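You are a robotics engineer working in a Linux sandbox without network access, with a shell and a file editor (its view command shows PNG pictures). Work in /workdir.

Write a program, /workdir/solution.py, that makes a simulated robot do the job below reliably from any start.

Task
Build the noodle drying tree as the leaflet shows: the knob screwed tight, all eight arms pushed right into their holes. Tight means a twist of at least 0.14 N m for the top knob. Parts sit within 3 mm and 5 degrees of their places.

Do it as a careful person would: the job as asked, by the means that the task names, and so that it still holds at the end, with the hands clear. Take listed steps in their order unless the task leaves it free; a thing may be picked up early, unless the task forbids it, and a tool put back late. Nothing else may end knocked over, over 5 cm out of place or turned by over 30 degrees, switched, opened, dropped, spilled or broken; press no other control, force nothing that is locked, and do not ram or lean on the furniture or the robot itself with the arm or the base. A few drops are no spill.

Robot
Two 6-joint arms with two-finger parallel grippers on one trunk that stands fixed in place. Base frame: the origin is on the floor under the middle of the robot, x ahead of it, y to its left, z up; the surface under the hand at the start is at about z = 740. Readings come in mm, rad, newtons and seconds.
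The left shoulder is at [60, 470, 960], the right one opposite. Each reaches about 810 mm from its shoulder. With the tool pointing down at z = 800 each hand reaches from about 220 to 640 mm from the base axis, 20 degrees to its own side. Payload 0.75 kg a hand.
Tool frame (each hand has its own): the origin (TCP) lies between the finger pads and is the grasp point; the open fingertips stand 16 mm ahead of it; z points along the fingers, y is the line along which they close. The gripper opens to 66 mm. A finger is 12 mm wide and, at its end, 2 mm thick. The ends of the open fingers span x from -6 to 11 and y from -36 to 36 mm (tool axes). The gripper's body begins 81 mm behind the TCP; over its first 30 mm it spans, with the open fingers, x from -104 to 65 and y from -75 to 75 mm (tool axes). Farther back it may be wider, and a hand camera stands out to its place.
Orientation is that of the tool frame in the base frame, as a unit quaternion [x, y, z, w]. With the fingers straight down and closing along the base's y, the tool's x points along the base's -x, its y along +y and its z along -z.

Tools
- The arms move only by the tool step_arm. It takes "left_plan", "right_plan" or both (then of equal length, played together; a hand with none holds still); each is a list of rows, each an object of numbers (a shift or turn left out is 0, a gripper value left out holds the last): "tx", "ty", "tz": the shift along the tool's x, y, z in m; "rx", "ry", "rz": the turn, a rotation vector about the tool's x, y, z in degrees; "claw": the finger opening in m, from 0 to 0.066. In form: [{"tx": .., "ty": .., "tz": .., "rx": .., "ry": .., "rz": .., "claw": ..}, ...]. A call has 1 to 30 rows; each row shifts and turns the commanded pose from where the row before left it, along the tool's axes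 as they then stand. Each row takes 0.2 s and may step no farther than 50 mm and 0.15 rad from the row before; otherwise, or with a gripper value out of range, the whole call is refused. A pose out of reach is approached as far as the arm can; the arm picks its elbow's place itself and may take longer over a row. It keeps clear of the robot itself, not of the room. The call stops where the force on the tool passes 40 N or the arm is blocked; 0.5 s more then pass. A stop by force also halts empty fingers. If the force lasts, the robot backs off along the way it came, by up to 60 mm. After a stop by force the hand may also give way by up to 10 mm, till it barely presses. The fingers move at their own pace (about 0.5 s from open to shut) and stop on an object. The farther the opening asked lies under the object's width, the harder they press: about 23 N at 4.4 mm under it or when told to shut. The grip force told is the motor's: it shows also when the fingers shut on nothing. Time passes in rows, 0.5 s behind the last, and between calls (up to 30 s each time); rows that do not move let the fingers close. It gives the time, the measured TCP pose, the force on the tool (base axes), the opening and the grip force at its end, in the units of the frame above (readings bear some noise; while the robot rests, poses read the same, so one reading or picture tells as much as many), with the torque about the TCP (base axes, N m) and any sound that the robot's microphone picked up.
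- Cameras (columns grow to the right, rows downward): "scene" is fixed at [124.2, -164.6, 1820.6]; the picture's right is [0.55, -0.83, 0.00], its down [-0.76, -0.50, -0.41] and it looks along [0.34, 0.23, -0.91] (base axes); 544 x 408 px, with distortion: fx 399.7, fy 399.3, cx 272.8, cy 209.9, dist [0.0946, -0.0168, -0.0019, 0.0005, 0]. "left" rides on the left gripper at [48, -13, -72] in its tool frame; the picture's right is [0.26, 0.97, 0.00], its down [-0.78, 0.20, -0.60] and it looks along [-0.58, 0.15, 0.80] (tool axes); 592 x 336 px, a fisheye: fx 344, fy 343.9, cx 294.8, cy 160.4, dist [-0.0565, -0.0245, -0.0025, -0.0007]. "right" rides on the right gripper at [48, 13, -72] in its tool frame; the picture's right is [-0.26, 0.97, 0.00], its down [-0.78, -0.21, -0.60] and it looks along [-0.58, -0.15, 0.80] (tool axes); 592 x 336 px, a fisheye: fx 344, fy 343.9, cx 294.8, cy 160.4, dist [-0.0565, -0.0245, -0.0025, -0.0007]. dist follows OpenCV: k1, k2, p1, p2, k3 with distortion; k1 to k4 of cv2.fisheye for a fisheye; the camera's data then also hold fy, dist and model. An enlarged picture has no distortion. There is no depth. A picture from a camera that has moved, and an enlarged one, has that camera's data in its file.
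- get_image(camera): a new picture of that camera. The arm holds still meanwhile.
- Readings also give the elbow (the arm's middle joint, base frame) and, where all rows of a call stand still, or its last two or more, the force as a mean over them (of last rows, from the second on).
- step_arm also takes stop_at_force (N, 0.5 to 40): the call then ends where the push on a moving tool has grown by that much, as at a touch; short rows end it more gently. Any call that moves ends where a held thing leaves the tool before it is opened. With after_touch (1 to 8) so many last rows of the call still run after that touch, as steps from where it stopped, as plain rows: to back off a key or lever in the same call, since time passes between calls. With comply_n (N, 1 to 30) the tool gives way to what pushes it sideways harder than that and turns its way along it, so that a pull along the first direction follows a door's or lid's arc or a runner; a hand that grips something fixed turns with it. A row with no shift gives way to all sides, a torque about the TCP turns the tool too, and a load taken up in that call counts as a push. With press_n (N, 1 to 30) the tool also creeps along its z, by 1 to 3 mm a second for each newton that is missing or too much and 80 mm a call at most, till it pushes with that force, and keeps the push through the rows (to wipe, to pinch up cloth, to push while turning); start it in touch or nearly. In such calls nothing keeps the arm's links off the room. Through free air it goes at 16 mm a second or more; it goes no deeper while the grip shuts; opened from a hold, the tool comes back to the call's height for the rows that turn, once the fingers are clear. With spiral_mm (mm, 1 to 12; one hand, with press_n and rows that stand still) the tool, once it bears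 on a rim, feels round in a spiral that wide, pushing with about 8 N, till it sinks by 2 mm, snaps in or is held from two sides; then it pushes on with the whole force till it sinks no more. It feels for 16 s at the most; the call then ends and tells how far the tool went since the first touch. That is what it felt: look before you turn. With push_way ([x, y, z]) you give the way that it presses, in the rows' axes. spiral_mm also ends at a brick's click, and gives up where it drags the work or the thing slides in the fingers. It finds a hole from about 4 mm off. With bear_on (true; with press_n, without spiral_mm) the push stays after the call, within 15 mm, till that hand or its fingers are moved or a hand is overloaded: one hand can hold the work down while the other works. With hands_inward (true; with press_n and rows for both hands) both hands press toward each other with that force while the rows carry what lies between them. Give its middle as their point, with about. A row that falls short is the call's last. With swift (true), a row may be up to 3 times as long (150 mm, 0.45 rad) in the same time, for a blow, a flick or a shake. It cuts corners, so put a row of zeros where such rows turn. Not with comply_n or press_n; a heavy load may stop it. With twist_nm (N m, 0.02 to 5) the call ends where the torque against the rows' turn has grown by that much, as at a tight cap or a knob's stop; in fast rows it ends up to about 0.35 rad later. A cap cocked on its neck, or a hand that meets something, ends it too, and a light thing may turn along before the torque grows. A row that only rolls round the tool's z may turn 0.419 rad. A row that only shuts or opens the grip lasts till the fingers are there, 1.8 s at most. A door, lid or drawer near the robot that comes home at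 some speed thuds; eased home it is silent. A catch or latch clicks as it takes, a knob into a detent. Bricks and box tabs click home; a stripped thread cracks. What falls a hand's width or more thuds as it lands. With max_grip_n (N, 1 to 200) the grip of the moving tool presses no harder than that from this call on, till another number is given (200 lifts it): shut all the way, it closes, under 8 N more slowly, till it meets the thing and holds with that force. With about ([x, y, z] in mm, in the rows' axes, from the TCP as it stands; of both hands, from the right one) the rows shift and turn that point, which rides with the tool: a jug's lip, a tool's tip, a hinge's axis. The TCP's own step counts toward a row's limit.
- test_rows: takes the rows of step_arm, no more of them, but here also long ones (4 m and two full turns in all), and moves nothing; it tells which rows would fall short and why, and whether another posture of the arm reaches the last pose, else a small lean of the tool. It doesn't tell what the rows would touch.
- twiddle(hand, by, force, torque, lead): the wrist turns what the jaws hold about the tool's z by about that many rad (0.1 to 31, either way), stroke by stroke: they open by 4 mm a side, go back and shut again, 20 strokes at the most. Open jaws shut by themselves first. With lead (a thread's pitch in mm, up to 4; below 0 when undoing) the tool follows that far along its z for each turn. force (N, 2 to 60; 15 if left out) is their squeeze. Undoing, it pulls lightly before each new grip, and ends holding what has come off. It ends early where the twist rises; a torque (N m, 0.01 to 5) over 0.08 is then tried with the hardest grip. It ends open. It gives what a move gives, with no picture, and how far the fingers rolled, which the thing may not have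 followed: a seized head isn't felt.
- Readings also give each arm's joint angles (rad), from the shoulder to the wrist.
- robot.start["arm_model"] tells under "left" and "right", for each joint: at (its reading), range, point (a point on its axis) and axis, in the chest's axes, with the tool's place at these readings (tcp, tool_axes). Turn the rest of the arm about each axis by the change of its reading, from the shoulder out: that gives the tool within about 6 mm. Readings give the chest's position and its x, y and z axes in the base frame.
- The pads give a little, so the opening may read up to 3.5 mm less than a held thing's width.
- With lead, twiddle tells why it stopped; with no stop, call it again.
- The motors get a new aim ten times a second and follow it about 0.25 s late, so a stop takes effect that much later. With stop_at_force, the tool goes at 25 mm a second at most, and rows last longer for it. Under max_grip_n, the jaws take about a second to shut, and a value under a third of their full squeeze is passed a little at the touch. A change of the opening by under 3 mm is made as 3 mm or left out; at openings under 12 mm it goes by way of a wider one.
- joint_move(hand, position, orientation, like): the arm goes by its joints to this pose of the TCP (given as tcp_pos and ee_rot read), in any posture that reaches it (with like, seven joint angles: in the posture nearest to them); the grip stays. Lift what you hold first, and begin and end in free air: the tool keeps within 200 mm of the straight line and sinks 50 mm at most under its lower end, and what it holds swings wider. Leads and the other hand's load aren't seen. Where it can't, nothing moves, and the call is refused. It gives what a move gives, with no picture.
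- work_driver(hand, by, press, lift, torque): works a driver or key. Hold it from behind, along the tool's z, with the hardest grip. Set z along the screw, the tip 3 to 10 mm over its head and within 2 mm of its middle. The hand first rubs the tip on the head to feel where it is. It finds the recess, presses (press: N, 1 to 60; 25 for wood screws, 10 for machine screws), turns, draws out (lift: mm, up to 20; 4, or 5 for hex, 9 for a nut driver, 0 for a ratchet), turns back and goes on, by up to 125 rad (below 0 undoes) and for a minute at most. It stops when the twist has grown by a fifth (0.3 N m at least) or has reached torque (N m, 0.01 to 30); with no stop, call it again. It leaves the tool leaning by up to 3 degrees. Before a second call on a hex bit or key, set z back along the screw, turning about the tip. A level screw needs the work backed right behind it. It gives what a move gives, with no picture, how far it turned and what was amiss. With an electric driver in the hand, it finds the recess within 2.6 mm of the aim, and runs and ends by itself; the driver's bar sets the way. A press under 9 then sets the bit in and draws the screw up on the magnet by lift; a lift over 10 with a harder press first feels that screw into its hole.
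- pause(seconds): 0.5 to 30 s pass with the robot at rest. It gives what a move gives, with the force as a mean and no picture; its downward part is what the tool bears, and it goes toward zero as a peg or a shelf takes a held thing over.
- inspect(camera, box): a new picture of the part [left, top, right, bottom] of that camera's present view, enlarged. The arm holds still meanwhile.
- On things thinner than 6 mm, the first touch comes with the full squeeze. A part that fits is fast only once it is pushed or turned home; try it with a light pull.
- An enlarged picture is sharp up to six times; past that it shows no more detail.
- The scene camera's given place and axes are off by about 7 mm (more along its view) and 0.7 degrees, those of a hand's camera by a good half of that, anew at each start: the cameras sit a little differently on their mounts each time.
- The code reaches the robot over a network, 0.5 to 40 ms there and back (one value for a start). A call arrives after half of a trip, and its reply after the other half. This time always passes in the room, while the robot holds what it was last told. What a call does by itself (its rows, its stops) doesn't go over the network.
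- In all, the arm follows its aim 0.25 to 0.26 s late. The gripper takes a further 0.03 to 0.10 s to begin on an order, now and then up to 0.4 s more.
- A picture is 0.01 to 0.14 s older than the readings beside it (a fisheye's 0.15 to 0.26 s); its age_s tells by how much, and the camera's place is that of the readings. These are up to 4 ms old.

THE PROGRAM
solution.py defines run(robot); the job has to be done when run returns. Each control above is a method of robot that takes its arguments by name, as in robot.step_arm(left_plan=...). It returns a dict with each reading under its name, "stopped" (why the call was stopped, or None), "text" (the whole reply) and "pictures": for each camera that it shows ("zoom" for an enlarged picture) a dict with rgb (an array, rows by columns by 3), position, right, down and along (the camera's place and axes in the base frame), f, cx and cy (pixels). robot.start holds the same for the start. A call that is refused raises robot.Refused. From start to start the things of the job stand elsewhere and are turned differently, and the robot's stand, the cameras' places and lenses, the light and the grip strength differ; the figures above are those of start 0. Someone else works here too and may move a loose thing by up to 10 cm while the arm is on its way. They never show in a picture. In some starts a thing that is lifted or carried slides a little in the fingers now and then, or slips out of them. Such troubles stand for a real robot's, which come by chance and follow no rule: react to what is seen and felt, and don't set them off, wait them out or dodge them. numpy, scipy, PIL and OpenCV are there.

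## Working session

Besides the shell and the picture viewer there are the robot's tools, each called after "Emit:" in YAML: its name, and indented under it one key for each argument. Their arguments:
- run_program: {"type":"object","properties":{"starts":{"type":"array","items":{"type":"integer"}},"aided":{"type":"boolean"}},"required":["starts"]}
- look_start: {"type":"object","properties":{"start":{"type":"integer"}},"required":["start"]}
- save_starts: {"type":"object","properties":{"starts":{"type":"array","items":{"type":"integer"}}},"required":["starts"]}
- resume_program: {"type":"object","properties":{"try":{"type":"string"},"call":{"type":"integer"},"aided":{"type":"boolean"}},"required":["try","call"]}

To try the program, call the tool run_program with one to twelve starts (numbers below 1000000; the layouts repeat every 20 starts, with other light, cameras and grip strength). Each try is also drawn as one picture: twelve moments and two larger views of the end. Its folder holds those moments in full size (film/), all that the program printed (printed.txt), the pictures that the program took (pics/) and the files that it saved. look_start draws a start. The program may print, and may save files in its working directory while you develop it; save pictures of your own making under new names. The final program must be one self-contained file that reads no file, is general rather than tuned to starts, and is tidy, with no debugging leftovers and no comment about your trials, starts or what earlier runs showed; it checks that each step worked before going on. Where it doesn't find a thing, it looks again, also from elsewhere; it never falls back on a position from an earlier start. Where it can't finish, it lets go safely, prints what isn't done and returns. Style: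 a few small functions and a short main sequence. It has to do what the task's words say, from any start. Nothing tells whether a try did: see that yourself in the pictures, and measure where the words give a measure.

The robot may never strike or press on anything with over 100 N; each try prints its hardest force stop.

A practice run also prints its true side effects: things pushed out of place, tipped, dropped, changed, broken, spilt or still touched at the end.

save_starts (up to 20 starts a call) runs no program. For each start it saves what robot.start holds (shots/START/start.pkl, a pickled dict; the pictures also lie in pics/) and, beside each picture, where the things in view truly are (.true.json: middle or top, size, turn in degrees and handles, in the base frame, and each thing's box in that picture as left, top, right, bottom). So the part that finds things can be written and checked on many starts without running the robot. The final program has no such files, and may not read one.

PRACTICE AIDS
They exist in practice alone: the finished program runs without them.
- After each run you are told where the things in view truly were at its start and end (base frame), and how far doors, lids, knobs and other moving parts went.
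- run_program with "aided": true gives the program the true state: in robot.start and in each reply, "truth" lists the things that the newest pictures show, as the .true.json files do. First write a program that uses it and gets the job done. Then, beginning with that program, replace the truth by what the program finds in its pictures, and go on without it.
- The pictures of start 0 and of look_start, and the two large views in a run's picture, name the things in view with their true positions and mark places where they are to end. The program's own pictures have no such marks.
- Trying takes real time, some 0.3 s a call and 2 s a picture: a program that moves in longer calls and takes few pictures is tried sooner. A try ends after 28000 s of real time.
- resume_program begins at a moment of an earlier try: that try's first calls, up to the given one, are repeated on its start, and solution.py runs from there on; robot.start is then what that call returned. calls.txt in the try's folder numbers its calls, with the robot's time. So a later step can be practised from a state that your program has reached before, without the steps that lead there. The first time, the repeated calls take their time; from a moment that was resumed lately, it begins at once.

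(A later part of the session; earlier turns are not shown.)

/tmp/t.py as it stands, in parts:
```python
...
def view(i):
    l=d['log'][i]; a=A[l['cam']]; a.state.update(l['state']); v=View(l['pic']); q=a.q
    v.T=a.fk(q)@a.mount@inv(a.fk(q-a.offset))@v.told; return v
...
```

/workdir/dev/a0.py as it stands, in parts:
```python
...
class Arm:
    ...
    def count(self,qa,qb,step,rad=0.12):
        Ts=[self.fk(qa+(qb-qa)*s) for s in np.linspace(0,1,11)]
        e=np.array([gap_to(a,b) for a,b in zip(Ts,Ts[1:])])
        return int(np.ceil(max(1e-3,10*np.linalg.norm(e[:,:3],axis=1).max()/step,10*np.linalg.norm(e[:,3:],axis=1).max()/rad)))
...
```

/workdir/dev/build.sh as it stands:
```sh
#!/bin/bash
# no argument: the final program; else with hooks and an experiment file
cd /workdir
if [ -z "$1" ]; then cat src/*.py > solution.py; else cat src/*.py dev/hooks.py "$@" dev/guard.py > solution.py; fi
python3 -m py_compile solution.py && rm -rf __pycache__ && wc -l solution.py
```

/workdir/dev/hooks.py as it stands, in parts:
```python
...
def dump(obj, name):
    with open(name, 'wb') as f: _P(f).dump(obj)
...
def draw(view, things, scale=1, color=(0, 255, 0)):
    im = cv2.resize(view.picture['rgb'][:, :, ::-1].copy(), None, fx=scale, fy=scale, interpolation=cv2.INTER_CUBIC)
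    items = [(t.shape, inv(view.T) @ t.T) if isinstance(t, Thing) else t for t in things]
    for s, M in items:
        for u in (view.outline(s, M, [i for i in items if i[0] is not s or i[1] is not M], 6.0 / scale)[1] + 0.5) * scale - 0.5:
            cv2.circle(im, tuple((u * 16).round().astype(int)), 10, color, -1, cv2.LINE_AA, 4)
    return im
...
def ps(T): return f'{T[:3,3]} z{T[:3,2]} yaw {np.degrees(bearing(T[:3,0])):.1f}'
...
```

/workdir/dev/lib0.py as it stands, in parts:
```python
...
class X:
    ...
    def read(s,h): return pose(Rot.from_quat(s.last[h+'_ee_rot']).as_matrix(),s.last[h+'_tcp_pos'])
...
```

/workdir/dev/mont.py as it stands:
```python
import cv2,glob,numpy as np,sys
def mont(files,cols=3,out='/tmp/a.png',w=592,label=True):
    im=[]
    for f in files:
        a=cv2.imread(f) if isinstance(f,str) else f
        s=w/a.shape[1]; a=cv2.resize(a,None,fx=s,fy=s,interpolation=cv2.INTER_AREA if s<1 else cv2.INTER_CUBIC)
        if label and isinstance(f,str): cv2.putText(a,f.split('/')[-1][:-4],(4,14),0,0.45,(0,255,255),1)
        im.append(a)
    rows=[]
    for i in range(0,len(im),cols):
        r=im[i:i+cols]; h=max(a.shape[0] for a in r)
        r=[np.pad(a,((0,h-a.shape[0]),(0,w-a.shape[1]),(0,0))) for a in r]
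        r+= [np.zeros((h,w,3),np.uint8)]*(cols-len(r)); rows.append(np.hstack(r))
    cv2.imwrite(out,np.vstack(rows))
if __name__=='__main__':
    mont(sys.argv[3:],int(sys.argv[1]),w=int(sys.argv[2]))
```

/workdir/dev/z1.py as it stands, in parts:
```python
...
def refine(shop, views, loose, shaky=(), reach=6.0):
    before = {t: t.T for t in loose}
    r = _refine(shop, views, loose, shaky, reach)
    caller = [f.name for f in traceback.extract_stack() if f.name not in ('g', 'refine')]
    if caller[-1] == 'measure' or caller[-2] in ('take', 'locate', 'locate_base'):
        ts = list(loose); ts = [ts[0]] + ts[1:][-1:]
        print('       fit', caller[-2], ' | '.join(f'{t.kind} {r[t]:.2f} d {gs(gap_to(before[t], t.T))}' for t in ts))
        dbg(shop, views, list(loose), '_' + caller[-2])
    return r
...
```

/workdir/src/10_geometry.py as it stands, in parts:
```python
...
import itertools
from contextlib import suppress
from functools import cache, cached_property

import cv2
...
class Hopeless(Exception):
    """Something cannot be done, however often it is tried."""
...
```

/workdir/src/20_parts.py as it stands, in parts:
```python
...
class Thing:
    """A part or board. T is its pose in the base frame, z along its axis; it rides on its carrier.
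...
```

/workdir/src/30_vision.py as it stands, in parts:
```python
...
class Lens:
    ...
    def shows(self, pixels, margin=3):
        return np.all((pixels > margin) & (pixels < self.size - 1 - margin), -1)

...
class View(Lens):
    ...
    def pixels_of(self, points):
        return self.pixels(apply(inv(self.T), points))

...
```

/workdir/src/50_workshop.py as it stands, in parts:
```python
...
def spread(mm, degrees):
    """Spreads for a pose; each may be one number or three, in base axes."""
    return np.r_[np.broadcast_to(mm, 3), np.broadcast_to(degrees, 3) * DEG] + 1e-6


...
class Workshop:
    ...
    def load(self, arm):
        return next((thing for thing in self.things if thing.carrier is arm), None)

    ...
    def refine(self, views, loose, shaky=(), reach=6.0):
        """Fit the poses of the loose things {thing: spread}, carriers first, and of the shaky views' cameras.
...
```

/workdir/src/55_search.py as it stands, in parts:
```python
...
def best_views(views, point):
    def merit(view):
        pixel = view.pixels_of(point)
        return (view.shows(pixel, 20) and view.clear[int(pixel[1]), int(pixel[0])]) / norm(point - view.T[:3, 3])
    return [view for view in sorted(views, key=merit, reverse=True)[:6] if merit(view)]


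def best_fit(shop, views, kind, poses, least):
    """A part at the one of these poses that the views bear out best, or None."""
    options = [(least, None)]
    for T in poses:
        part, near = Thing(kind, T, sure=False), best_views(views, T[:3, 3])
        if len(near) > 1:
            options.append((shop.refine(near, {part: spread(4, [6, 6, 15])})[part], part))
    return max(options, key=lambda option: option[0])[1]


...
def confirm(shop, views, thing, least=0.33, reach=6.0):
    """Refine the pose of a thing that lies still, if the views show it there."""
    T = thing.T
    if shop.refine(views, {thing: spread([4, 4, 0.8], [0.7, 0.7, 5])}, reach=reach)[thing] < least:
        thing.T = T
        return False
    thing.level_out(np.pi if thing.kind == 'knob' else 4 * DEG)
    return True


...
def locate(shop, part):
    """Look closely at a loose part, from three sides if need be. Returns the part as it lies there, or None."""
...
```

```bash
cd /workdir && cat src/70_build.py; cat runs/032_start7/printed.txt | tail -60
```

```text
# ---------------------------------------------------------------- seating a part

# For each part of the stack: the heights on the post of its middle and of where it enters, and its pitch.
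STACK = {'long sleeve': (-40.5, 98.5, 15), 'dark hub': (21.5, 98.5, 90), 'short sleeve': (53.5, 98.5, 15),
         'red hub': (85.5, 98.5, 90), 'washer': (103.0, 114.5, 15), 'knob': (121.5, 114.5, 15)}
STUD_TOP, HOLE_DEPTH, THREAD_PITCH, STROKE, TIGHT = 114.5, 18.0, 1.0, 2.6, 0.2
# How far each part can shift and turn on what carries it, from the base outward.
PLAY = {'post': spread(0, [0, 0, 2]), 'long sleeve': spread([0.7, 0.7, 0], 0), 'dark hub': spread(0, [0, 0, 1]),
        'short sleeve': spread([0.7, 0.7, 0], 0), 'red hub': spread(0, [0, 0, 1]), 'washer': spread([0.3, 0.3, 0], 0),
        'knob': spread(0, 0), 'dowel': spread(0, 0)}


def post_seat(shop):
    return Seat('post', shop['base'], pose([0, 0, half_length('post') - 8]), 24, 32, 90)


def stack_seat(shop, kind):
    middle, entry, pitch = STACK[kind]
    foot = middle - half_length(kind)
    return Seat(kind, shop['post'], pose([0, 0, middle]), entry - foot, STUD_TOP + 6 - foot, pitch)


def dowel_seats(shop, hub):
    """A hub's four seats, the far ones first."""
    holes = [hole_pose(FIRST_HOLE[hub] + k * np.pi / 2) for k in range(4)]
    seats = [Seat('dowel', shop[hub], backed(hole, HOLE_DEPTH - half_length('dowel')), HOLE_DEPTH, HOLE_DEPTH + 18, 15) for hole in holes]
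    return sorted(seats, key=lambda seat: -seat.T[0, 3])


def measure(shop, views, part, play, sway, shaky=()):
    """Fit a part and the tree to the views. Their spreads, play and sway, are widened if nothing fits."""
    base, stood = shop['base'], {thing: thing.place for thing in shop.things}
    riders = {thing: PLAY[kind] for kind in PLAY for thing in shop.all(kind) if thing.rides_on(base)}
    for scale in (1, 3):
        found = shop.refine(views, {base: sway * scale, **riders, part: play * scale}, shaky, 6 * scale)
        if found.pop(part) > 0.3 and max(found.values()) > 0.3:
            return
        for thing, place in stood.items():
            thing.place = place
    raise Trouble(f'the {part.kind} or the tree is not seen where it should be')


def outlook(part):
    """A part's leading end, and the points to have in view while it goes in."""
    end = part.at - half_length(part.kind) * part.axis
    return end, np.vstack([around(end, 50), part.corners[norm(part.corners - end) < 160]])


def sight(shop, arm, part):
    """Measure a held part against the tree, with the other hand's camera from two sides. Returns its last view."""
    observer, (end, points), views = shop.partner(arm), outlook(part), []
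    arm.relax()
    for azimuth, dip, distance in ((25, 50, 240), (-25, 15, 240)) if part.kind == 'dowel' else ((45, 20, 200), (-25, 20, 200)):
        shop.watch(observer, end, azimuth, dip, distance, [part, *shop.all('post'), shop['base']], views)
        views.append(shop.look(observer, points))
    measure(shop, views + [shop.look(arm)], part, spread(3, 0 if part.kind == 'knob' else 3), spread([3, 3, 2], [0, 0, 1]), views)
    return views[-1]


def height_seen(shop, part, seat, view):
    """A held part's height over its seat. The tree yields to a dowel, so that takes a look from where the view was taken."""
    if part.kind == 'dowel':
        again = shop.look(view.arm, outlook(part)[1])
        again.T = view.T @ inv(view.told) @ again.told
        measure(shop, [again], part, spread(1, 1), spread([2, 2, 0.5], 0))
    return seat.height(part)


def wiggle(arm, part, seat, height):
    """Push on toward that height in small circles."""
    T = seat.tool(part, height)
    path = [arm.solve(pose(seat.T[:3, :3] @ yawed(a) @ [1.5, 0, 0]) @ T, arm.q) for a in np.arange(13)]
    arm.follow([q for q in path if q is not None] + [arm.solve(T, arm.q)], 0)


def enter(shop, arm, part, seat, view):
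    """Start a held part into its seat. The knob catches on the stud by a light push."""
    arm.settle(seat.tool(part, seat.hover), 1.0, 3)
    arm.creep(seat.tool(part, seat.entry + 2))
    arm.glide(seat.tool(part, seat.entry - (3 if part.kind == 'knob' else 9)), 1.5, 0)
    if part.kind != 'knob' and height_seen(shop, part, seat, view) > seat.entry - 5:
        wiggle(arm, part, seat, seat.entry - 10)
        if height_seen(shop, part, seat, view) > seat.entry - 5:
            arm.glide(seat.tool(part, seat.hover), 4, 0)
            raise Trouble(f'the {part.kind} did not go in')
    part.entered = True


def push_in(shop, arm, dowel, seat, view):
    """Push a dowel on, harder each time, till it is seen to be at the bottom of its hole."""
    for beyond in 2.5, 6, 12:
        arm.glide(seat.tool(dowel, -beyond), 2, 0)
        if height_seen(shop, dowel, seat, view) < 1:
            break


def lower(arm, part, seat):
    for height in [*np.arange(seat.height(part) - 30, 8, -30), -2.5]:
        arm.glide(seat.tool(part, height), 5, 0)


def screw_down(arm, knob):
    """Turn the knob stroke by stroke till it resists, then tighten it."""
    for _ in range(9):
        arm.relax()
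        start, middle = arm.q[5], arm.T[:3, 3]
        if arm.roll(-STROKE, 0.25, twist_nm=TIGHT):
            break
        knob.ride_on(None)
        arm.set_gap(WIDTHS['knob'] + 11)
        arm.roll(STROKE)
        advance = THREAD_PITCH * (start + STROKE) / (2 * np.pi)
        knob.T = lifted(knob.T, -advance)
        arm.settle(pose(middle - advance * UP, arm.T[:3, :3]), 0.8, 3)
        arm.relax()
        arm.set_gap(0)
        knob.ride_on(arm)
        if not holds(arm, knob):
            raise Trouble('the knob is no longer between the fingers')
    else:
        knob.entered = False
        raise Trouble('the knob does not get tight')
    arm.roll(arm.command[5] - 0.2, 0.03)
    twist = abs(arm.reading('moment')[2])
    arm.relax()
    arm.roll(arm.command[5] + 0.05, 0.03)
    if twist < TIGHT:
        raise Trouble('the knob is not tight')


def seat_part(shop, arm, part, seat):
    """Put a held part in its seat and let go, or else pass it on. A knob held aslant is only started on the stud."""
    if not seat.engages(part) and not carry(shop, arm, part, seat):
        return hand_over(shop, arm, part, seat) if part.kind == 'dowel' else put_down(shop, arm, part, stopovers(shop, arm, seat))
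    seat.take_spin_of(part)
    view = sight(shop, arm, part)
    if not part.entered or seat.height(part) > seat.entry + 1:
        enter(shop, arm, part, seat, view)
    if part.kind == 'dowel':
        push_in(shop, arm, part, seat, view)
    shop.park(view.arm)
    if part.kind == 'knob' and part.axis @ arm.T[:3, 2] < -0.95:
        screw_down(arm, part)
        seat.fastened = True
    elif part.kind not in ('knob', 'dowel'):
        lower(arm, part, seat)
    part.ride_on(seat.anchor)
    let_go(arm, part)


def is_seated(shop, part, seat):
    """Look at a part that has been let go in its seat."""
    arm, base, upright = shop.nearest_first(part.at)[0], shop['base'], part.kind != 'dowel'
    part.ride_on(seat.anchor)
    part.T = seat.above(max(seat.height(part), 0))
    base.T = lifted(base.T, TABLE + half_length('base') - base.at[2])
    shop.park(shop.partner(arm))
    shop.watch(arm, part.at, 0, 20 if upright else 70, 200 + 1.2 * half_length(part.kind), [part, seat.anchor, *shop.all('post')])
    view = shop.look(arm, np.vstack([part.corners, around(outlook(part)[0], 60)]))
    try:
        play = spread([0.4, 0.4, 3], [0, 0, 2]) if upright else spread([3, 3, 0.3], [0, 0, 1])
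        measure(shop, [view], part, play, spread([2, 2, 0], [0, 0, 1]), [view])
    except Trouble:
        shop.lose(part)
        raise
    seated = seat.fastened and seat.height(part) < 2.0
    part.T = seat.above(0 if seated else seat.height(part))
    part.ride_on(seat.anchor if seated else None)
    return seated


def mount(shop, seat):
    """Take the next step toward having a part in the seat. Returns whether it is there."""
    part = next((t for t in shop.all(seat.kind) if isinstance(t.carrier, Arm) or seat.engages(t)), None)
    if part is None:
        fetch(shop, find(shop, seat.kind), seat)
    elif isinstance(part.carrier, Arm):
        seat_part(shop, part.carrier, part, seat)
    elif is_seated(shop, part, seat):
        return True
    else:
        fetch(shop, part, seat)
    return False


# ---------------------------------------------------------------- the job

def work_spot(shop):
    """Where the base should stand for a hand to reach down on the knob, and the parts that are in its way there."""
    base, boards = shop['base'], [thing for thing in shop.things if 'board' in thing.kind]
    parts = [thing for thing in shop.things if thing.kind in STACK]
    shifts = np.array([(0, 0, 0)] + [(x, y, 0) for x in range(-280, 100, 10) for y in range(-280, 281, 10)])
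    rim = apply(base.T, frame(150, 150, 0).outline(UP, 15)[0])
    left, right = (level_span(base.at + shifts, arm.shoulder) for arm in (shop.left, shop.right))
    reach, near = np.minimum(left, right + 10), base.at[0] + shifts[:, 0]
    overhang = (shop.table_edge + 8 - rim[:, 0].min() - shifts[:, 0]).clip(0)
    cost = reach.clip(490) + 3 * (reach - 525).clip(0) + 0.3 * np.maximum(left, right) + 2 * (left - 630).clip(0) + 1.5 * overhang
    cost += 3 * (max(335, shop.table_edge + 75) - near).clip(0) + 30 - shop.room_at(rim + shifts[:, None], parts, 99).min(1).clip(0, 30)
    free, best = shop.room_at(rim + shifts[:, None], boards, 45).min(1), (cost[0] - 20, shifts[0], [])
    for k in np.argsort(cost):
        way = rim + np.linspace(0, shifts[k], 15)[:, None]
        if cost[k] < best[0] and free[k] > 8 and shop.room_at(way, boards, 45).min() > min(free[0] - 1, 8):
            blocking = [part for part in parts if part.shape.distance(apply(inv(part.T), way[1:].reshape(-1, 3) * [1, 1, 0] + part.at * UP)) < 6]
            best = min(best, (cost[k] + 50 * len(blocking), shifts[k], blocking), key=lambda option: option[0])
    return best[1:]


def move_tree(shop):
    """Take the next step toward having the base at the work spot. Returns whether it stands there."""
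    locate_base(shop)
    shift, blocking = work_spot(shop)
    if part := shop.load(shop.left) or shop.load(shop.right) or (blocking and locate(shop, blocking[0])):
        set_aside(shop, part, [Thing('base', pose(share * shift) @ shop['base'].T) for share in (0.5, 1)])
    elif shift.any() and not blocking:
        drag(shop, shift)
    return not shift.any()


def drag(shop, shift):
    """Drag the base by the post. The arm gives under the load, so a second pull makes up for what is missing."""
    base, post, level = shop['base'], shop['post'], np.array([1, 1, 0, 0, 0, 0])
    place, seat = post.place, Seat('post', None, pose(shift) @ post.T, 0, 0, 360)
    try:
        arm = pick(shop, post, ((arm, seat, DRAGGING_GRIPS) for arm in shop.nearest_first(seat.T[:3, 3])), lift=0)
    finally:
        post.carrier, post.place = base, place
    start, goal = arm.T, pose(shift) @ arm.T
    try:
        arm.glide(goal, 6, 0)
        arm.glide(nudged(goal, gap_to(arm.T, goal) * level), 3, 0)
    finally:
        base.T = nudged(base.T, gap_to(start, arm.T) * level)
        let_go(arm, post)


def recover(shop, seat=None):
    """After trouble: note what has left a hand, and see whether the base has moved."""
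    for arm in shop.left, shop.right:
        part = shop.load(arm)
        if part and not holds(arm, part):
            if seat and seat.engages(part) and seat.height(part) < seat.entry:
                part.ride_on(seat.anchor)
                part.T = part.T if part.kind in ('knob', 'dowel') else seat.above(0)
            else:
                shop.lose(part)
            let_go(arm, part)
    if shop.all('base'):
        locate_base(shop)


def persist(shop, step, *seat, tries=16):
    """Repeat a step till it reports that it is done."""
    for _ in range(tries):
        try:
            if step(shop, *seat):
                return
        except Trouble as trouble:
            print(f'Trying again: {trouble}.')
            with suppress(Trouble):
                recover(shop, *seat)
    raise Hopeless('it did not work out in many tries')


def build(shop):
    """Build the tree in the leaflet's order, naming each step as it is done."""
    persist(shop, survey, tries=3)
    persist(shop, mount, post_seat(shop))
    yield 'post'
    persist(shop, move_tree)
    for kind in STACK:
        persist(shop, mount, stack_seat(shop, kind))
        yield kind
    seats = [seat for hub in FIRST_HOLE for seat in dowel_seats(shop, hub)]
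    for seat in seats:
        persist(shop, mount, seat)
        yield 'arm'
    for seat in seats:
        persist(shop, mount, seat)
    yield 'last check of the arms'


def clear_hands(shop):
    for arm in shop.left, shop.right:
        with suppress(Trouble):
            if part := shop.load(arm):
                set_aside(shop, part)
        with suppress(Trouble):
            shop.park(arm)


def run(robot):
    shop, to_do = Workshop(robot), ['post', *STACK, *['arm'] * 8, 'last check of the arms']
    try:
        for step in build(shop):
            to_do.remove(step)
    except Hopeless as reason:
        print(f'Stopped: {reason}. Not done: {", ".join(to_do)}.')
    clear_hands(shop)
[59 t110 c7] sweep [535.04 279.24 744.  ]
survey [('parts board', [490.0, 279.0, 744.0]), ('dowel board', [498.0, -295.0, 744.0]), ('base', [580.0, -8.0, 755.0]), ('post', [491.0, 394.0, 766.0]), ('red hub', [389.0, 129.0, 759.0]), ('dark hub', [436.0, 263.0, 760.0]), ('long sleeve', [372.0, 352.0, 798.0]), ('washer', [518.0, 328.0, 752.0]), ('short sleeve', [659.0, 265.0, 762.0]), ('knob', [511.0, 180.0, 763.0])] edge 282.0
CHECKPOINT 1 at call 79 t=152 cpu=35
       fit locate post 0.59 d [ 0.94  0.3  -0.2 ] [ 0.24 -0.04  0.06]
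[82 t182 c35] locate post [492.12 394.46 765.39] z[1.   0.01 0.  ] yaw 90.5  | TRUE post [487.0, 390.0, 765.0] y-90.0 t90 [758.0, 772.0]
[82 t182 c35] take post left lean 76 h -40 open 30 at [492.12 394.46 765.39]
       fit take post 0.75 d [-0.34 -0.46 -0.02] [0.46 0.1  0.07]
     gap 13.0 miss [1.46 0.   1.46] [-0.2   0.05  0.4 ]
       fit sight base 0.76 d [-0.09  0.53  1.16] [-0.    0.    0.42] | post 0.48 d [ 0.79  0.21 -0.45] [ 0.13 -0.74 -1.84]
[119 t244 c38]   height 16.1 off [0.15 0.19] F [-7.7  7.6  6.6]  | TRUE post [572.0, -11.0, 878.0] y-125.0 t0 [764.0, 993.0]
       fit is_seated base 0.80 d [0.03 0.4  0.  ] [ 0.   -0.   -0.01] | post 0.88 d [-0.13  0.61  0.42] [-0.   -0.    0.57]
[131 t275 c38] seated post True [0. 0. 0.]  | TRUE post [572.0, -11.0, 863.0] y-126.0 t0 [748.0, 977.0]
CHECKPOINT 2 at call 131 t=275 cpu=38
       fit locate_base base 0.72 d [ 0.39  0.05 -0.15] [ 0.19 -0.21  0.03]
[134 t279 c39] base [580.19  -7.37 755.85] z[-0. -0.  1.] yaw 54.0  | TRUE base [572.0, -11.0, 756.0] y144.0 t0 [740.0, 772.0]
     spot [-220  -50    0] []
[134 t279 c39] take post right lean 68 h -42 open 30 at [580.19  -7.37 862.35]
       fit take post 0.66 d [-1.1   0.01  0.54] [ 0.44 -0.47  1.9 ]
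     gap 12.7 miss [-0.38 -0.    1.13] [ 0.2  -0.15  0.05]
       fit locate_base base 0.80 d [5.2  7.16 0.16] [-0.2   0.04  2.46]
[157 t321 c40] base [370.35 -53.98 756.01] z[0. 0. 1.] yaw 56.5  | TRUE base [363.0, -57.0, 756.0] y146.0 t0 [740.0, 772.0]
     spot [0 0 0] []
CHECKPOINT 3 at call 157 t=321 cpu=40
[167 t344 c42] locate long sleeve None  | TRUE long sleeve [367.0, 349.0, 798.0] y87.0 t0 [748.0, 848.0]
[167 t344 c42] sweep [432.   0. 740.]
[185 t371 c47] sweep [432. 320. 740.]
[203 t399 c51] sweep [ 432. -320.  740.]
[231 t450 c55] locate long sleeve None  | TRUE long sleeve [367.0, 349.0, 798.0] y87.0 t0 [748.0, 848.0]
[231 t450 c57] sweep [652. 320. 740.]
[250 t481 c62] sweep [612.   0. 740.]
Stopped: found no long sleeve on the table. Not done: long sleeve, dark hub, short sleeve, red hub, washer, knob, arm, arm, arm, arm, arm, arm, arm, arm, last check of the arms.
```

```bash
cd /workdir && cat dev/lib.py dev/d1.py | head -70; cat >> dev/z1.py <<'EOF'
_spot = spot
def spot(shop, views, kind, poses, least):
    if traceback.extract_stack()[-2].name == 'locate':
        poses = list(poses); dump((shop, views, kind, poses), f'loc_{shop.robot.n}.pkl')
    return _spot(shop, views, kind, poses, least)
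EOF
sed -i "s/^RESUME = .*/RESUME = ('032_start7', 3)/; s/^STOP_AFTER = .*/STOP_AFTER = 4/" dev/z1.py
cat >> dev/z1.py <<'EOF'
def find(shop, kind):
    locate(shop, shop[kind]); raise Hopeless('x')
EOF
dev/build.sh dev/z1.py
```

```text
import glob,sys,pickle,json,os
for _f in sorted(glob.glob('/workdir/src/*.py')): exec(compile(open(_f).read(),_f,'exec'))
sys.path.insert(0,'/workdir/dev')
from mont import mont
np.set_printoptions(precision=2,suppress=True,linewidth=170)
def shot(n): return pickle.load(open(f'/workdir/shots/{n}/start.pkl','rb'))
def rect(v,x=(150,1000),y=(-700,750),z=740,res=3):
    X,Y=np.meshgrid(np.arange(x[1],x[0],-res),np.arange(y[1],y[0],-res),indexing='ij')
    p=v.pixels_of(np.stack([X,Y,0*X+z],-1)).astype(np.float32)
    im=cv2.remap(v.picture['rgb'][:,:,::-1].copy(),p,None,cv2.INTER_CUBIC)
    for a in range(200,x[1],100):
        for b in range(-700,y[1],100): cv2.circle(im,(int((y[1]-b)/res),int((x[1]-a)/res)),2 if (b==0 or a==500) else 1,(255,0,0),-1)
    return im
exec(compile(open('/workdir/dev/hooks.py').read(),'hooks','exec'))
exec(open('/workdir/dev/dry.py').read().split("if __name__")[0])
def why(shop, arm, part, seat, grips, top=12):
    rows=[]; room=Room(shop,arm,[part],part.carrier is not shop.partner(arm)); later=Room(shop,arm,[part],True); n=0
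    for lean,height,depth in itertools.product(*grips):
        for azimuth in range(0,360,90 if part.kind=='post' else 15):
            grip = pose([0, 0, height], pointing(azimuth * DEG, lean * DEG)) @ pose([-4.5 * (lean != 0), 0, -depth])
            for f,side in enumerate((np.eye(4), FLIP)[:1 if part.kind in ('post', 'knob') else 2]):
                T=part.T@side@grip
                if T[2,2]>-0.15: continue
                q=arm.solve(T); n+=1
                if q is None: continue
                op=min(WIDTHS[part.kind]+9,66); c=room.clearance(q,op)
                path=arm.straight(q,backed(T,55),14); pc=min(room.clearance(p,op) for p in path) if path else -99
                rows.append((min(c,pc),lean,height,depth,azimuth,f,c,pc,grip))
    print(arm.side,part.kind,part.at,'options',n,'reachable',len(rows))
    for r in sorted(rows,key=lambda r:-r[0])[:top]:
        P=seat.postures(arm,r[-1]); cl=[]
        for _,seat.spin,q in P[:4]:
            path=arm.straight(q,seat.above(0)@r[-1],25); cl.append(round(float(min(later.clearance(p,WIDTHS[part.kind]+6) for p in [q]+path)),1) if path else None)
        print('   lean %d h %.0f d %.0f az %d flip %d clear %.1f path %.1f'%r[1:-1],'seatings',len(P),cl)
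def state(n):
    shop=load(f'/tmp/dry{n}.pkl'); SHOP[:]=[shop]; return shop
def blockers(shop,arm,q,gap,without=()):
    out=[]
    for nm,(shape,T) in zip(('f+','f-','palm','forearm'),arm.body(q,gap)):
        for t in shop.things:
            if t in without: continue
            d=shape.distance(apply(inv(T)@t.T,t.shape.skin))
            if d<5: out.append((nm,t.kind,round(float(d),1)))
        for k,(s,N) in enumerate(shop.keep_out):
            d=min(shape.distance(apply(inv(T)@N,s.skin)),s.distance(apply(inv(N)@T,shape.corners)))
            if d<5: out.append((nm,f'keep{k}',round(float(d),1)))
    return out
def top(shop,extra=(),name='/tmp/a.png'):
    im=np.full((800,1300,3),255,np.uint8)
    def px(p): return np.int32(np.c_[650-p[:,1],850-p[:,0]])
    for s,T,c in [(t.shape,t.T,(0,0,200) if t.kind in KIT else (120,120,120)) for t in shop.things]+[(s,T,(200,150,0)) for s,T in shop.keep_out]+[(s,T,(0,150,0)) for s,T in extra]:
        for so in s.solids: cv2.polylines(im,[cv2.convexHull(px(apply(T,so.corners)))],True,c,1,cv2.LINE_AA)
    cv2.line(im,(0,int(850-shop.table_edge)),(1300,int(850-shop.table_edge)),(0,0,0))
    for a in shop.left,shop.right: cv2.circle(im,tuple(px(a.shoulder[None])[0]),6,(0,0,0),-1)
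    cv2.imwrite(name,im); return im
1914 solution.py
```

Emit:
resume_program:
  try: "032_start7"
  call: 157
  aided: true

```text
start 7: the program ran to its end; ended at 350 s after 11 calls; force stops 0; side effects: none; picture: runs/033_start7/film.png
truly, at the start (base frame, mm): weighted tree base middle [572.0, -11.0, 756.0], turned 144.0 degrees; square post middle [487.0, 390.0, 765.0], turned -90.0 degrees; long sleeve middle [367.0, 349.0, 798.0], turned 87.0 degrees; dark hub middle [431.0, 260.0, 760.0], turned 168.0 degrees; short sleeve middle [654.0, 261.0, 760.0], turned 123.0 degrees; red hub middle [383.0, 126.0, 759.0], turned 163.0 degrees; thick washer middle [513.0, 324.0, 752.0], turned -22.0 degrees; dowel arm middle [488.0, -175.0, 762.0], turned 1.0 degrees; dowel arm middle [489.0, -210.0, 762.0], turned 1.0 degrees; dowel arm middle [490.0, -245.0, 762.0], turned 1.0 degrees; dowel arm middle [490.0, -280.0, 762.0], turned 1.0 degrees; dowel arm middle [491.0, -315.0, 762.0], turned 1.0 degrees; dowel arm middle [491.0, -350.0, 762.0], turned 1.0 degrees; dowel arm middle [492.0, -385.0, 762.0], turned 1.0 degrees; dowel arm middle [492.0, -420.0, 762.0], turned 1.0 degrees; top knob middle [505.0, 176.0, 762.0], turned 38.0 degrees
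truly, at the end (base frame, mm): weighted tree base middle [363.0, -57.0, 756.0], turned 146.0 degrees; square post middle [363.0, -57.0, 863.0], turned -124.0 degrees; long sleeve middle [367.0, 349.0, 798.0], turned 87.0 degrees; dark hub middle [431.0, 260.0, 760.0], turned 168.0 degrees; short sleeve middle [654.0, 261.0, 760.0], turned 123.0 degrees; red hub middle [382.0, 126.0, 759.0], turned 163.0 degrees; thick washer middle [513.0, 324.0, 752.0], turned -22.0 degrees; dowel arm middle [486.0, -177.0, 762.0], turned 2.0 degrees; dowel arm middle [487.0, -212.0, 762.0], turned 2.0 degrees; dowel arm middle [488.0, -247.0, 762.0], turned 2.0 degrees; dowel arm middle [489.0, -282.0, 762.0], turned 2.0 degrees; dowel arm middle [490.0, -317.0, 762.0], turned 2.0 degrees; dowel arm middle [491.0, -352.0, 762.0], turned 2.0 degrees; dowel arm middle [492.0, -387.0, 762.0], turned 2.0 degrees; dowel arm middle [493.0, -422.0, 762.0], turned 2.0 degrees; top knob middle [505.0, 176.0, 762.0], turned 38.0 degrees
[167 t344 c3] locate long sleeve None  | TRUE long sleeve [367.0, 349.0, 798.0] y87.0 t0 [748.0, 848.0]
Stopped: x. Not done: long sleeve, dark hub, short sleeve, red hub, washer, knob, arm, arm, arm, arm, arm, arm, arm, arm, last check of the arms.
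```

```bash
cd /workdir && ls runs/033_start7 && cat > /tmp/q1.py <<'EOF'
exec(open('/workdir/dev/lib.py').read())
import glob
shop, views, kind, poses = load(glob.glob('/workdir/runs/033_start7/loc_*.pkl')[0])
print(len(views), len(poses))
for T in poses:
    near = best_views(views, T[:3,3]); print(ps(T), len(near), [ (v.shows(v.pixels_of(T[:3,3]),20), v.pixels_of(T[:3,3])) for v in views])
    part = Thing(kind, T)
    print(shop.refine(views, {part: spread(4,[6,6,15])})[part], ps(part.T))
part = Thing(kind, poses[0]); shop.refine(views, {part: spread(4,[6,6,15])})
ims=[]
for k,v in enumerate(views):
    im=draw(v,[part]); im[v.clear==0]//=2; cv2.imwrite(f'/tmp/v{k}.png',im)
EOF
python3 /tmp/q1.py && python3 dev/mont.py 3 500 /tmp/v0.png /tmp/v1.png /tmp/v2.png
```

```text
calls.txt
film
film.png
loc_167.pkl
pics
printed.txt
solution.py
3 7
[372.04 351.98 798.49] z[-0. -0.  1.] yaw 0.0 3 [(np.True_, array([283.93, 313.17])), (np.True_, array([300.92, 276.65])), (np.True_, array([277.78, 280.72]))]
0.35585615527620335 [373.48 352.22 797.91] z[-0. -0.  1.] yaw 0.0
[374.54 351.98 794.  ] z[0. 0. 1.] yaw 0.0 3 [(np.True_, array([288.48, 312.97])), (np.True_, array([319.35, 261.51])), (np.True_, array([272.68, 264.43]))]
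0.37557128885774566 [373.52 352.19 797.71] z[-0. -0.  1.] yaw -0.0
[349.54 334.48 794.  ] z[0. 0. 1.] yaw 0.0 3 [(np.True_, array([178.9 , 200.58])), (np.True_, array([166.47, 265.05])), (np.True_, array([317.39, 155.83]))]
0.15335647869480176 [349.56 336.46 792.48] z[-0.01 -0.01  1.  ] yaw -0.0
[349.54 359.48 794.  ] z[0. 0. 1.] yaw 0.0 2 [(np.True_, array([311.93, 191.67])), (np.True_, array([196.6 , 189.54])), (np.True_, array([413.41, 248.1 ]))]
0.12457874134772323 [348.22 365.21 797.1 ] z[-0.02 -0.    1.  ] yaw -0.0
[399.54 321.98 760.  ] z[1. 0. 0.] yaw 0.0 3 [(np.True_, array([190.75, 341.12])), (np.True_, array([419.81, 249.45])), (np.True_, array([110.29,  70.  ]))]
0.09880153655958629 [403.08 321.63 754.6 ] z[ 1.   -0.   -0.02] yaw 180.0
[397.04 346.98 760.  ] z[1. 0. 0.] yaw 0.0 3 [(np.True_, array([297.32, 326.52])), (np.True_, array([453.12, 178.45])), (np.True_, array([208.97, 147.01]))]
0.08649951288353162 [396.67 345.89 761.53] z[ 0.99 -0.14  0.  ] yaw -8.8
[374.54 359.48 760.  ] z[-0.81  0.59  0.  ] yaw 144.0 3 [(np.True_, array([342.08, 233.04])), (np.True_, array([368.2 ,  99.21])), (np.True_, array([336.9 , 147.97]))]
0.06837987209901653 [372.88 357.71 760.66] z[-0.81  0.58  0.09] yaw 144.7
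```

View /tmp/a.png

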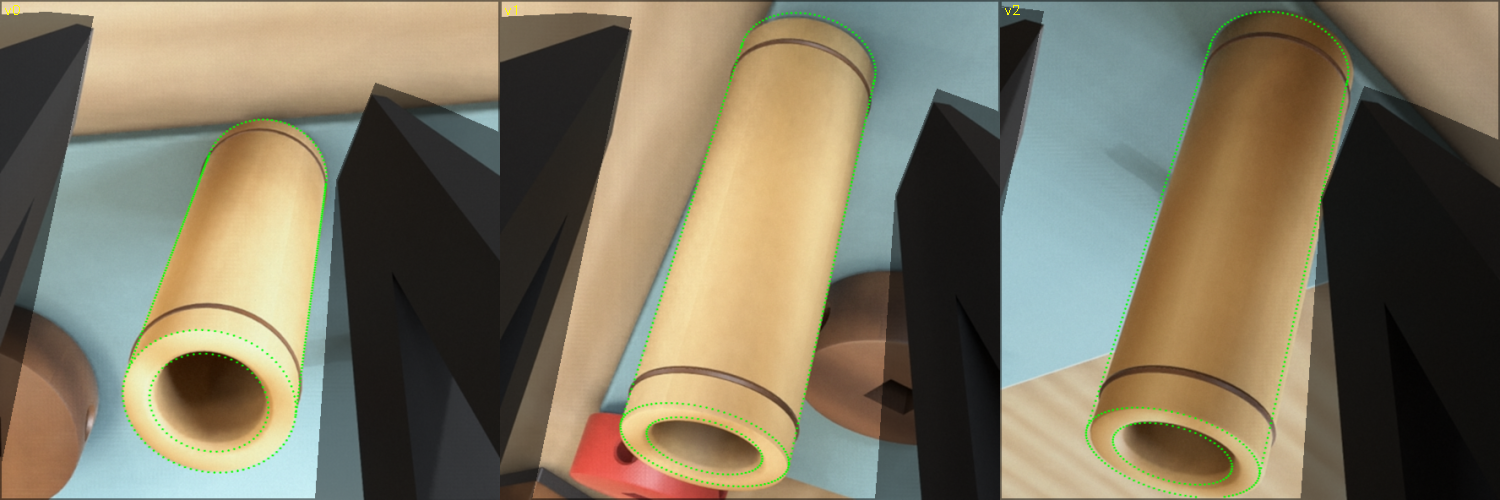

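```bash
cd /workdir && python3 - <<'EOF'
import re
def sub(f, a, b):
    s=open(f).read(); assert s.count(a)==1,(f,a,s.count(a)); open(f,'w').write(s.replace(a,b))
sub('src/10_geometry.py','from contextlib import suppress\n','from contextlib import suppress\nfrom copy import copy\n')
sub('src/55_search.py','''def best_fit(shop''','''def agreement(shop, views, thing, play, reach=6.0):
    """Fit one thing to the views. Enlarged ones show more than their cameras' places are known to, so these may sway."""
    views = [copy(view) for view in views]
    return shop.refine(views, {thing: play}, [view for view in views if view.model is None and len(views) > 1], reach)[thing]


def best_fit(shop''')
sub('src/55_search.py','shop.refine(near, {part: spread(4, [6, 6, 15])})[part]','agreement(shop, near, part, spread(4, [6, 6, 15]))')
sub('src/55_search.py','shop.refine(views, {thing: spread([4, 4, 0.8], [0.7, 0.7, 5])}, reach=reach)[thing]','agreement(shop, views, thing, spread([4, 4, 0.8], [0.7, 0.7, 5]), reach)')
s=open('dev/z1.py').read()
s=s[:s.index('def find(shop, kind):')]
s=s.replace("f.name not in ('g', 'refine')","f.name not in ('g', 'refine', 'agreement')")
open('dev/z1.py','w').write(s)
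EOF
cat > /tmp/q1.py <<'EOF'
exec(open('/workdir/dev/lib.py').read())
import glob
shop, views, kind, poses = load(glob.glob('/workdir/runs/033_start7/loc_*.pkl')[0])
print([v.model for v in views])
for T in poses:
    part = Thing(kind, T); t=time.time()
    print(agreement(shop, views, part, spread(4,[6,6,15])), ps(part.T), time.time()-t)
EOF
python3 /tmp/q1.py; sed -i "s/^STOP_AFTER = .*/STOP_AFTER = 9/" dev/z1.py; dev/build.sh dev/z1.py
```

```text
[None, None, None]
0.5965985294120544 [372.93 352.06 798.27] z[-0. -0.  1.] yaw 0.0 0.24995779991149902
0.46357154845022636 [373.08 352.6  796.03] z[-0. -0.  1.] yaw -0.0 0.15116357803344727
0.16692854654843203 [349.06 336.24 793.27] z[-0.02 -0.02  1.  ] yaw -0.0 0.13860130310058594
0.10632143403018807 [350.01 362.75 796.12] z[-0.04 -0.    1.  ] yaw -0.0 0.1334078311920166
0.09709904471017916 [402.73 321.49 756.71] z[ 1. -0. -0.] yaw 179.9 0.13185739517211914
0.0928375574909712 [396.71 346.6  761.1 ] z[ 1.   -0.08 -0.01] yaw 175.7 0.13821005821228027
0.08975455849800426 [375.14 357.21 759.96] z[-0.8   0.6   0.04] yaw 143.3 0.13106513023376465
1919 solution.py
```

Emit:
resume_program:
  try: "032_start7"
  call: 157
  aided: true

```text
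start 7: the program ran to its end; ended at 1311 s after 498 calls; force stops 0; side effects: none; picture: runs/034_start7/film.png
truly, at the start (base frame, mm): weighted tree base middle [572.0, -11.0, 756.0], turned 144.0 degrees; square post middle [487.0, 390.0, 765.0], turned -90.0 degrees; long sleeve middle [367.0, 349.0, 798.0], turned 87.0 degrees; dark hub middle [431.0, 260.0, 760.0], turned 168.0 degrees; short sleeve middle [654.0, 261.0, 760.0], turned 123.0 degrees; red hub middle [383.0, 126.0, 759.0], turned 163.0 degrees; thick washer middle [513.0, 324.0, 752.0], turned -22.0 degrees; dowel arm middle [488.0, -175.0, 762.0], turned 1.0 degrees; dowel arm middle [489.0, -210.0, 762.0], turned 1.0 degrees; dowel arm middle [490.0, -245.0, 762.0], turned 1.0 degrees; dowel arm middle [490.0, -280.0, 762.0], turned 1.0 degrees; dowel arm middle [491.0, -315.0, 762.0], turned 1.0 degrees; dowel arm middle [491.0, -350.0, 762.0], turned 1.0 degrees; dowel arm middle [492.0, -385.0, 762.0], turned 1.0 degrees; dowel arm middle [492.0, -420.0, 762.0], turned 1.0 degrees; top knob middle [505.0, 176.0, 762.0], turned 38.0 degrees
truly, at the end (base frame, mm): weighted tree base middle [363.0, -57.0, 756.0], turned 146.0 degrees; long sleeve middle [363.0, -57.0, 822.0], turned 97.0 degrees; dark hub middle [364.0, -58.0, 884.0], turned 145.0 degrees; short sleeve middle [364.0, -58.0, 916.0], turned 69.0 degrees; red hub middle [364.0, -58.0, 948.0], turned -124.0 degrees; thick washer middle [364.0, -58.0, 965.0], turned -11.0 degrees; dowel arm middle [486.0, -177.0, 762.0], turned 2.0 degrees; dowel arm middle [487.0, -212.0, 762.0], turned 2.0 degrees; dowel arm middle [488.0, -247.0, 762.0], turned 2.0 degrees; dowel arm middle [489.0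, -282.0, 762.0], turned 2.0 degrees; dowel arm middle [490.0, -317.0, 762.0], turned 2.0 degrees; dowel arm middle [491.0, -352.0, 762.0], turned 2.0 degrees; dowel arm middle [492.0, -387.0, 762.0], turned 2.0 degrees; dowel arm middle [493.0, -422.0, 762.0], turned 2.0 degrees; top knob middle [505.0, 176.0, 762.0], turned 38.0 degrees
fit take red hub 0.46 d [-0.05 -0.14  0.05] [-0.09 -0.08 -0.  ]
     gap 58.2 miss [0.35 0.   0.74] [0.08 0.01 0.28]
       fit sight base 0.00 d [-0.51  0.1  -1.7 ] [ 0.   -0.   -0.26] | red hub 0.57 d [-0.19  0.38  0.43] [0.05 0.03 0.44]
[443 t896 c29]   height 8.1 off [ 0.81 -0.76] F [  7.9 -17.    0.4]  | TRUE red hub [364.0, -59.0, 955.0] y-126.0 t0 [943.0, 967.0]
       fit is_seated base 0.00 d [1.23 1.07 0.  ] [0.   0.   0.22] | red hub 0.49 d [ 1.18  1.04 -5.3 ] [ 0.   -0.    1.48]
[453 t926 c30] seated red hub True [0. 0. 0.]  | TRUE post [364.0, -58.0, 863.0] y-124.0 t1 [748.0, 977.0] | TRUE red hub [364.0, -59.0, 948.0] y-125.0 t0 [936.0, 960.0]
CHECKPOINT 7 at call 453 t=926 cpu=30
[463 t951 c31] locate washer [518.37 328.45 752.37] z[-0.  0.  1.] yaw -0.0  | TRUE washer [513.0, 324.0, 752.0] y-22.0 t0 [748.0, 757.0]
[463 t951 c32] take washer left lean 20 h 16 open 56 at [518.37 328.45 752.37]
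       fit take washer 0.53 d [ 0.13 -0.27  0.12] [-0.08  0.04 -0.  ]
     gap 38.9 miss [-0.2   0.   -0.29] [0.03 0.01 0.64]
       fit sight base 0.00 d [-0.88 -0.83 -1.27] [-0.   -0.   -0.07] | washer 0.44 d [1.08 0.07 1.2 ] [ 0.17  0.42 -0.02]
[496 t1010 c33]   height 3.1 off [-0.32  0.63] F [ 12.6 -20.7   5.8]  | TRUE washer [364.0, -58.0, 968.0] y-11.0 t0 [963.0, 972.0]
       fit is_seated base 0.00 d [0.24 0.05 0.  ] [-0.   -0.    0.13] | washer 0.72 d [ 0.02  0.23 -0.39] [ 0.   -0.    0.67]
[506 t1038 c34] seated washer True [0. 0. 0.]  | TRUE post [364.0, -58.0, 863.0] y-124.0 t0 [748.0, 977.0] | TRUE washer [364.0, -58.0, 965.0] y-11.0 t0 [960.0, 969.0]
CHECKPOINT 8 at call 506 t=1038 cpu=34
[516 t1064 c35] locate knob None  | TRUE knob [505.0, 176.0, 762.0] y38.0 t0 [748.0, 777.0]
[516 t1064 c35] sweep [432.   0. 740.]
[543 t1111 c40] locate knob None  | TRUE knob [505.0, 176.0, 762.0] y38.0 t0 [748.0, 777.0]
[552 t1131 c43] locate knob None  | TRUE knob [505.0, 176.0, 762.0] y38.0 t0 [748.0, 777.0]
[552 t1131 c43] sweep [432. 320. 740.]
[579 t1175 c47] locate knob None  | TRUE knob [505.0, 176.0, 762.0] y38.0 t0 [748.0, 777.0]
[588 t1196 c50] locate knob None  | TRUE knob [505.0, 176.0, 762.0] y38.0 t0 [748.0, 777.0]
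[588 t1196 c50] sweep [ 432. -320.  740.]
[607 t1224 c53] sweep [652. 320. 740.]
[635 t1275 c57] locate knob None  | TRUE knob [505.0, 176.0, 762.0] y38.0 t0 [748.0, 777.0]
[635 t1275 c58] sweep [612.   0. 740.]
Stopped: found no knob on the table. Not done: knob, arm, arm, arm, arm, arm, arm, arm, arm, last check of the arms.
```

```bash
cd /workdir && cat runs/034_start7/printed.txt | head -40; ls runs/034_start7 runs/034_start7/dbg; cat > /tmp/q1.py <<'EOF'
exec(open('/workdir/dev/lib.py').read())
shop, views, kind, poses = load(sys.argv[1])
best=(0,None)
for T in poses:
    part = Thing(kind, T); a=agreement(shop, views, part, spread(4,[6,6,15]))
    print(f'{a:.2f}', ps(T), '->', ps(part.T)); best=max(best,(a,part),key=lambda o:o[0])
for k,v in enumerate(views):
    im=draw(v,[best[1]]); im[v.clear==0]//=2; cv2.imwrite(f'/tmp/v{k}.png',im)
EOF
python3 /tmp/q1.py runs/034_start7/loc_516.pkl && python3 dev/mont.py 3 600 /tmp/v0.png /tmp/v1.png /tmp/v2.png
```

```text
[167 t344 c3] locate long sleeve [372.82 352.16 798.18] z[-0. -0.  1.] yaw 0.0  | TRUE long sleeve [367.0, 349.0, 798.0] y87.0 t0 [748.0, 848.0]
[167 t344 c3] take long sleeve left lean 55 h 24 open 48 at [372.82 352.16 798.18]
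       fit take long sleeve 0.71 d [-1.14  0.01  0.73] [ 0.11  0.21 -0.  ]
     gap 29.8 miss [-0.2   0.   -0.35] [ 0.19 -0.17  0.27]
       fit sight base 0.00 d [-1.46  0.28 -1.94] [-0.    0.   -0.23] | long sleeve 0.78 d [ 0.4   0.1  -0.96] [-0.33 -0.35  0.  ]
[205 t412 c5]   height 178.6 off [-0.95  0.16] F [ 0.3 -0.1  4. ]  | TRUE long sleeve [363.0, -56.0, 999.0] y98.0 t0 [949.0, 1050.0]
       fit is_seated base 0.80 d [ 0.75 -0.22  0.  ] [-0.   -0.    0.21] | long sleeve 0.64 d [ 0.62 -0.2  -1.05] [-0.   -0.   -0.22]
[220 t454 c6] seated long sleeve True [0. 0. 0.]  | TRUE post [363.0, -57.0, 862.0] y-124.0 t0 [748.0, 977.0] | TRUE long sleeve [363.0, -57.0, 822.0] y98.0 t0 [772.0, 872.0]
CHECKPOINT 4 at call 220 t=454 cpu=6
[230 t478 c8] locate dark hub [437.15 263.34 759.47] z[ 0. -0.  1.] yaw 77.9  | TRUE dark hub [431.0, 260.0, 760.0] y168.0 t0 [748.0, 772.0]
[230 t478 c8] take dark hub left lean 42 h 9 open 66 at [437.15 263.34 759.47]
       fit take dark hub 0.46 d [-0.65  0.53  0.32] [ 0.1  -0.   -0.05]
     gap 57.5 miss [-5.79 -0.   -3.19] [ 0.34 -0.69 -0.18]
       fit sight base 0.00 d [-0.65 -0.19 -1.78] [-0.    0.   -0.02] | dark hub 0.54 d [0.14 0.4  0.73] [-0.46 -0.14 -0.16]
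[273 t551 c9]   height 82.1 off [-0.53  0.39] F [ 1.1 -2.3  5.4]  | TRUE dark hub [363.0, -56.0, 965.0] y145.0 t0 [952.0, 977.0]
       fit is_seated base 0.84 d [ 0.83 -0.86  0.  ] [-0.   0.   0.3] | dark hub 0.52 d [ 0.93 -0.92 -1.36] [ 0.   -0.    0.44]
[285 t586 c10] seated dark hub True [0. 0. 0.]  | TRUE post [364.0, -58.0, 863.0] y-125.0 t1 [748.0, 977.0] | TRUE dark hub [364.0, -58.0, 884.0] y145.0 t0 [872.0, 896.0]
CHECKPOINT 5 at call 285 t=586 cpu=10
[295 t612 c12] locate short sleeve None  | TRUE short sleeve [687.0, 302.0, 760.0] y119.0 t0 [740.0, 780.0]
[295 t612 c12] sweep [432.   0. 740.]
[323 t660 c17] locate short sleeve None  | TRUE short sleeve [687.0, 302.0, 760.0] y119.0 t0 [740.0, 780.0]
[323 t660 c19] sweep [432. 320. 740.]
[350 t708 c23] locate short sleeve [693.05 306.46 760.63] z[-0. -0.  1.] yaw -0.0  | TRUE short sleeve [687.0, 302.0, 760.0] y119.0 t0 [740.0, 780.0]
[350 t708 c23] take short sleeve left lean 45 h 7 open 48 at [693.05 306.46 760.63]
       fit take short sleeve 0.47 d [-0.98 -0.45  0.1 ] [ 0.07 -0.06  0.  ]
     gap 30.2 miss [2.89 0.   1.14] [0.08 0.09 0.39]
       fit sight base 0.00 d [ 0.26 -1.75 -1.09] [-0.    0.    0.04] | short sleeve 0.64 d [ 0.69  0.19 -0.27] [ 0.22  0.16 -0.  ]
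[383 t765 c24]   height 55.6 off [-0.04 -1.23] F [-1.6  0.2  3.6]  | TRUE short sleeve [363.0, -59.0, 970.0] y68.0 t0 [950.0, 990.0]
       fit is_seated base 0.79 d [-0.01 -0.21  0.  ] [ 0.   -0.    0.33] | short sleeve 0.58 d [-0.01 -0.21 -2.15] [0.   0.   0.64]
[394 t797 c25] seated short sleeve True [0. 0. 0.]  | TRUE post [364.0, -58.0, 863.0] y-124.0 t1 [748.0, 977.0] | TRUE short sleeve [363.0, -59.0, 916.0] y69.0 t0 [896.0, 936.0]
CHECKPOINT 6 at call 394 t=797 cpu=25
[404 t822 c27] locate red hub [389.45 128.46 758.31] z[ 0.   -0.26  0.97] yaw 72.0  | TRUE red hub [382.0, 126.0, 759.0] y163.0 t15 [738.0, 781.0]
[404 t822 c27] take red hub left lean 25 h 8 open 66 at [389.45 128.46 758.31]
       fit take red hub 0.46 d [-0.05 -0.14  0.05] [-0.09 -0.08 -0.  ]
     gap 58.2 miss [0.35 0.   0.74] [0.08 0.01 0.28]
       fit sight base 0.00 d [-0.51  0.1  -1.7 ] [ 0.   -0.   -0.26] | red hub 0.57 d [-0.19  0.38  0.43] [0.05 0.03 0.44]
[443 t896 c29]   height 8.1 off [ 0.81 -0.76] F [  7.9 -17.    0.4]  | TRUE red hub [364.0, -59.0, 955.0] y-126.0 t0 [943.0, 967.0]
       fit is_seated base 0.00 d [1.23 1.07 0.  ] [0.   0.   0.22] | red hub 0.49 d [ 1.18  1.04 -5.3 ] [ 0.   -0.    1.48]
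[453 t926 c30] seated red hub True [0. 0. 0.]  | TRUE post [364.0, -58.0, 863.0] y-124.0 t1 [748.0, 977.0] | TRUE red hub [364.0, -59.0, 948.0] y-125.0 t0 [936.0, 960.0]
CHECKPOINT 7 at call 453 t=926 cpu=30
runs/034_start7:
calls.txt
cp_4.pkl
cp_5.pkl
cp_6.pkl
cp_7.pkl
cp_8.pkl
dbg
film
film.png
loc_167.pkl
loc_230.pkl
loc_295.pkl
loc_323.pkl
loc_350.pkl
loc_404.pkl
loc_463.pkl
loc_516.pkl
loc_543.pkl
loc_552.pkl
loc_579.pkl
loc_588.pkl
loc_635.pkl
pics
printed.txt
solution.py

runs/034_start7/dbg:
0173_0_take.jpg
0194_0_sight.jpg
0194_1_sight.jpg
0194_2_sight.jpg
0220_0_is_seated.jpg
0236_0_take.jpg
0261_0_sight.jpg
0261_1_sight.jpg
0261_2_sight.jpg
0285_0_is_seated.jpg
0354_0_take.jpg
0371_0_sight.jpg
0371_1_sight.jpg
0371_2_sight.jpg
0394_0_is_seated.jpg
0409_0_take.jpg
0432_0_sight.jpg
0432_1_sight.jpg
0432_2_sight.jpg
0453_0_is_seated.jpg
0467_0_take.jpg
0490_0_sight.jpg
0490_1_sight.jpg
0490_2_sight.jpg
0506_0_is_seated.jpg
0.41 [510.8  180.36 764.25] z[-0.  0.  1.] yaw -0.1 -> [510.79 181.01 764.78] z[-0.01 -0.05  1.  ] yaw -0.3
0.38 [511.74 181.3  758.5 ] z[0. 0. 1.] yaw 0.0 -> [511.02 181.08 764.2 ] z[-0.01 -0.05  1.  ] yaw -0.1
0.22 [513.74 178.3  758.7 ] z[1. 0. 0.] yaw 0.0 -> [511.83 179.28 763.48] z[1.   0.06 0.  ] yaw 10.2
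```

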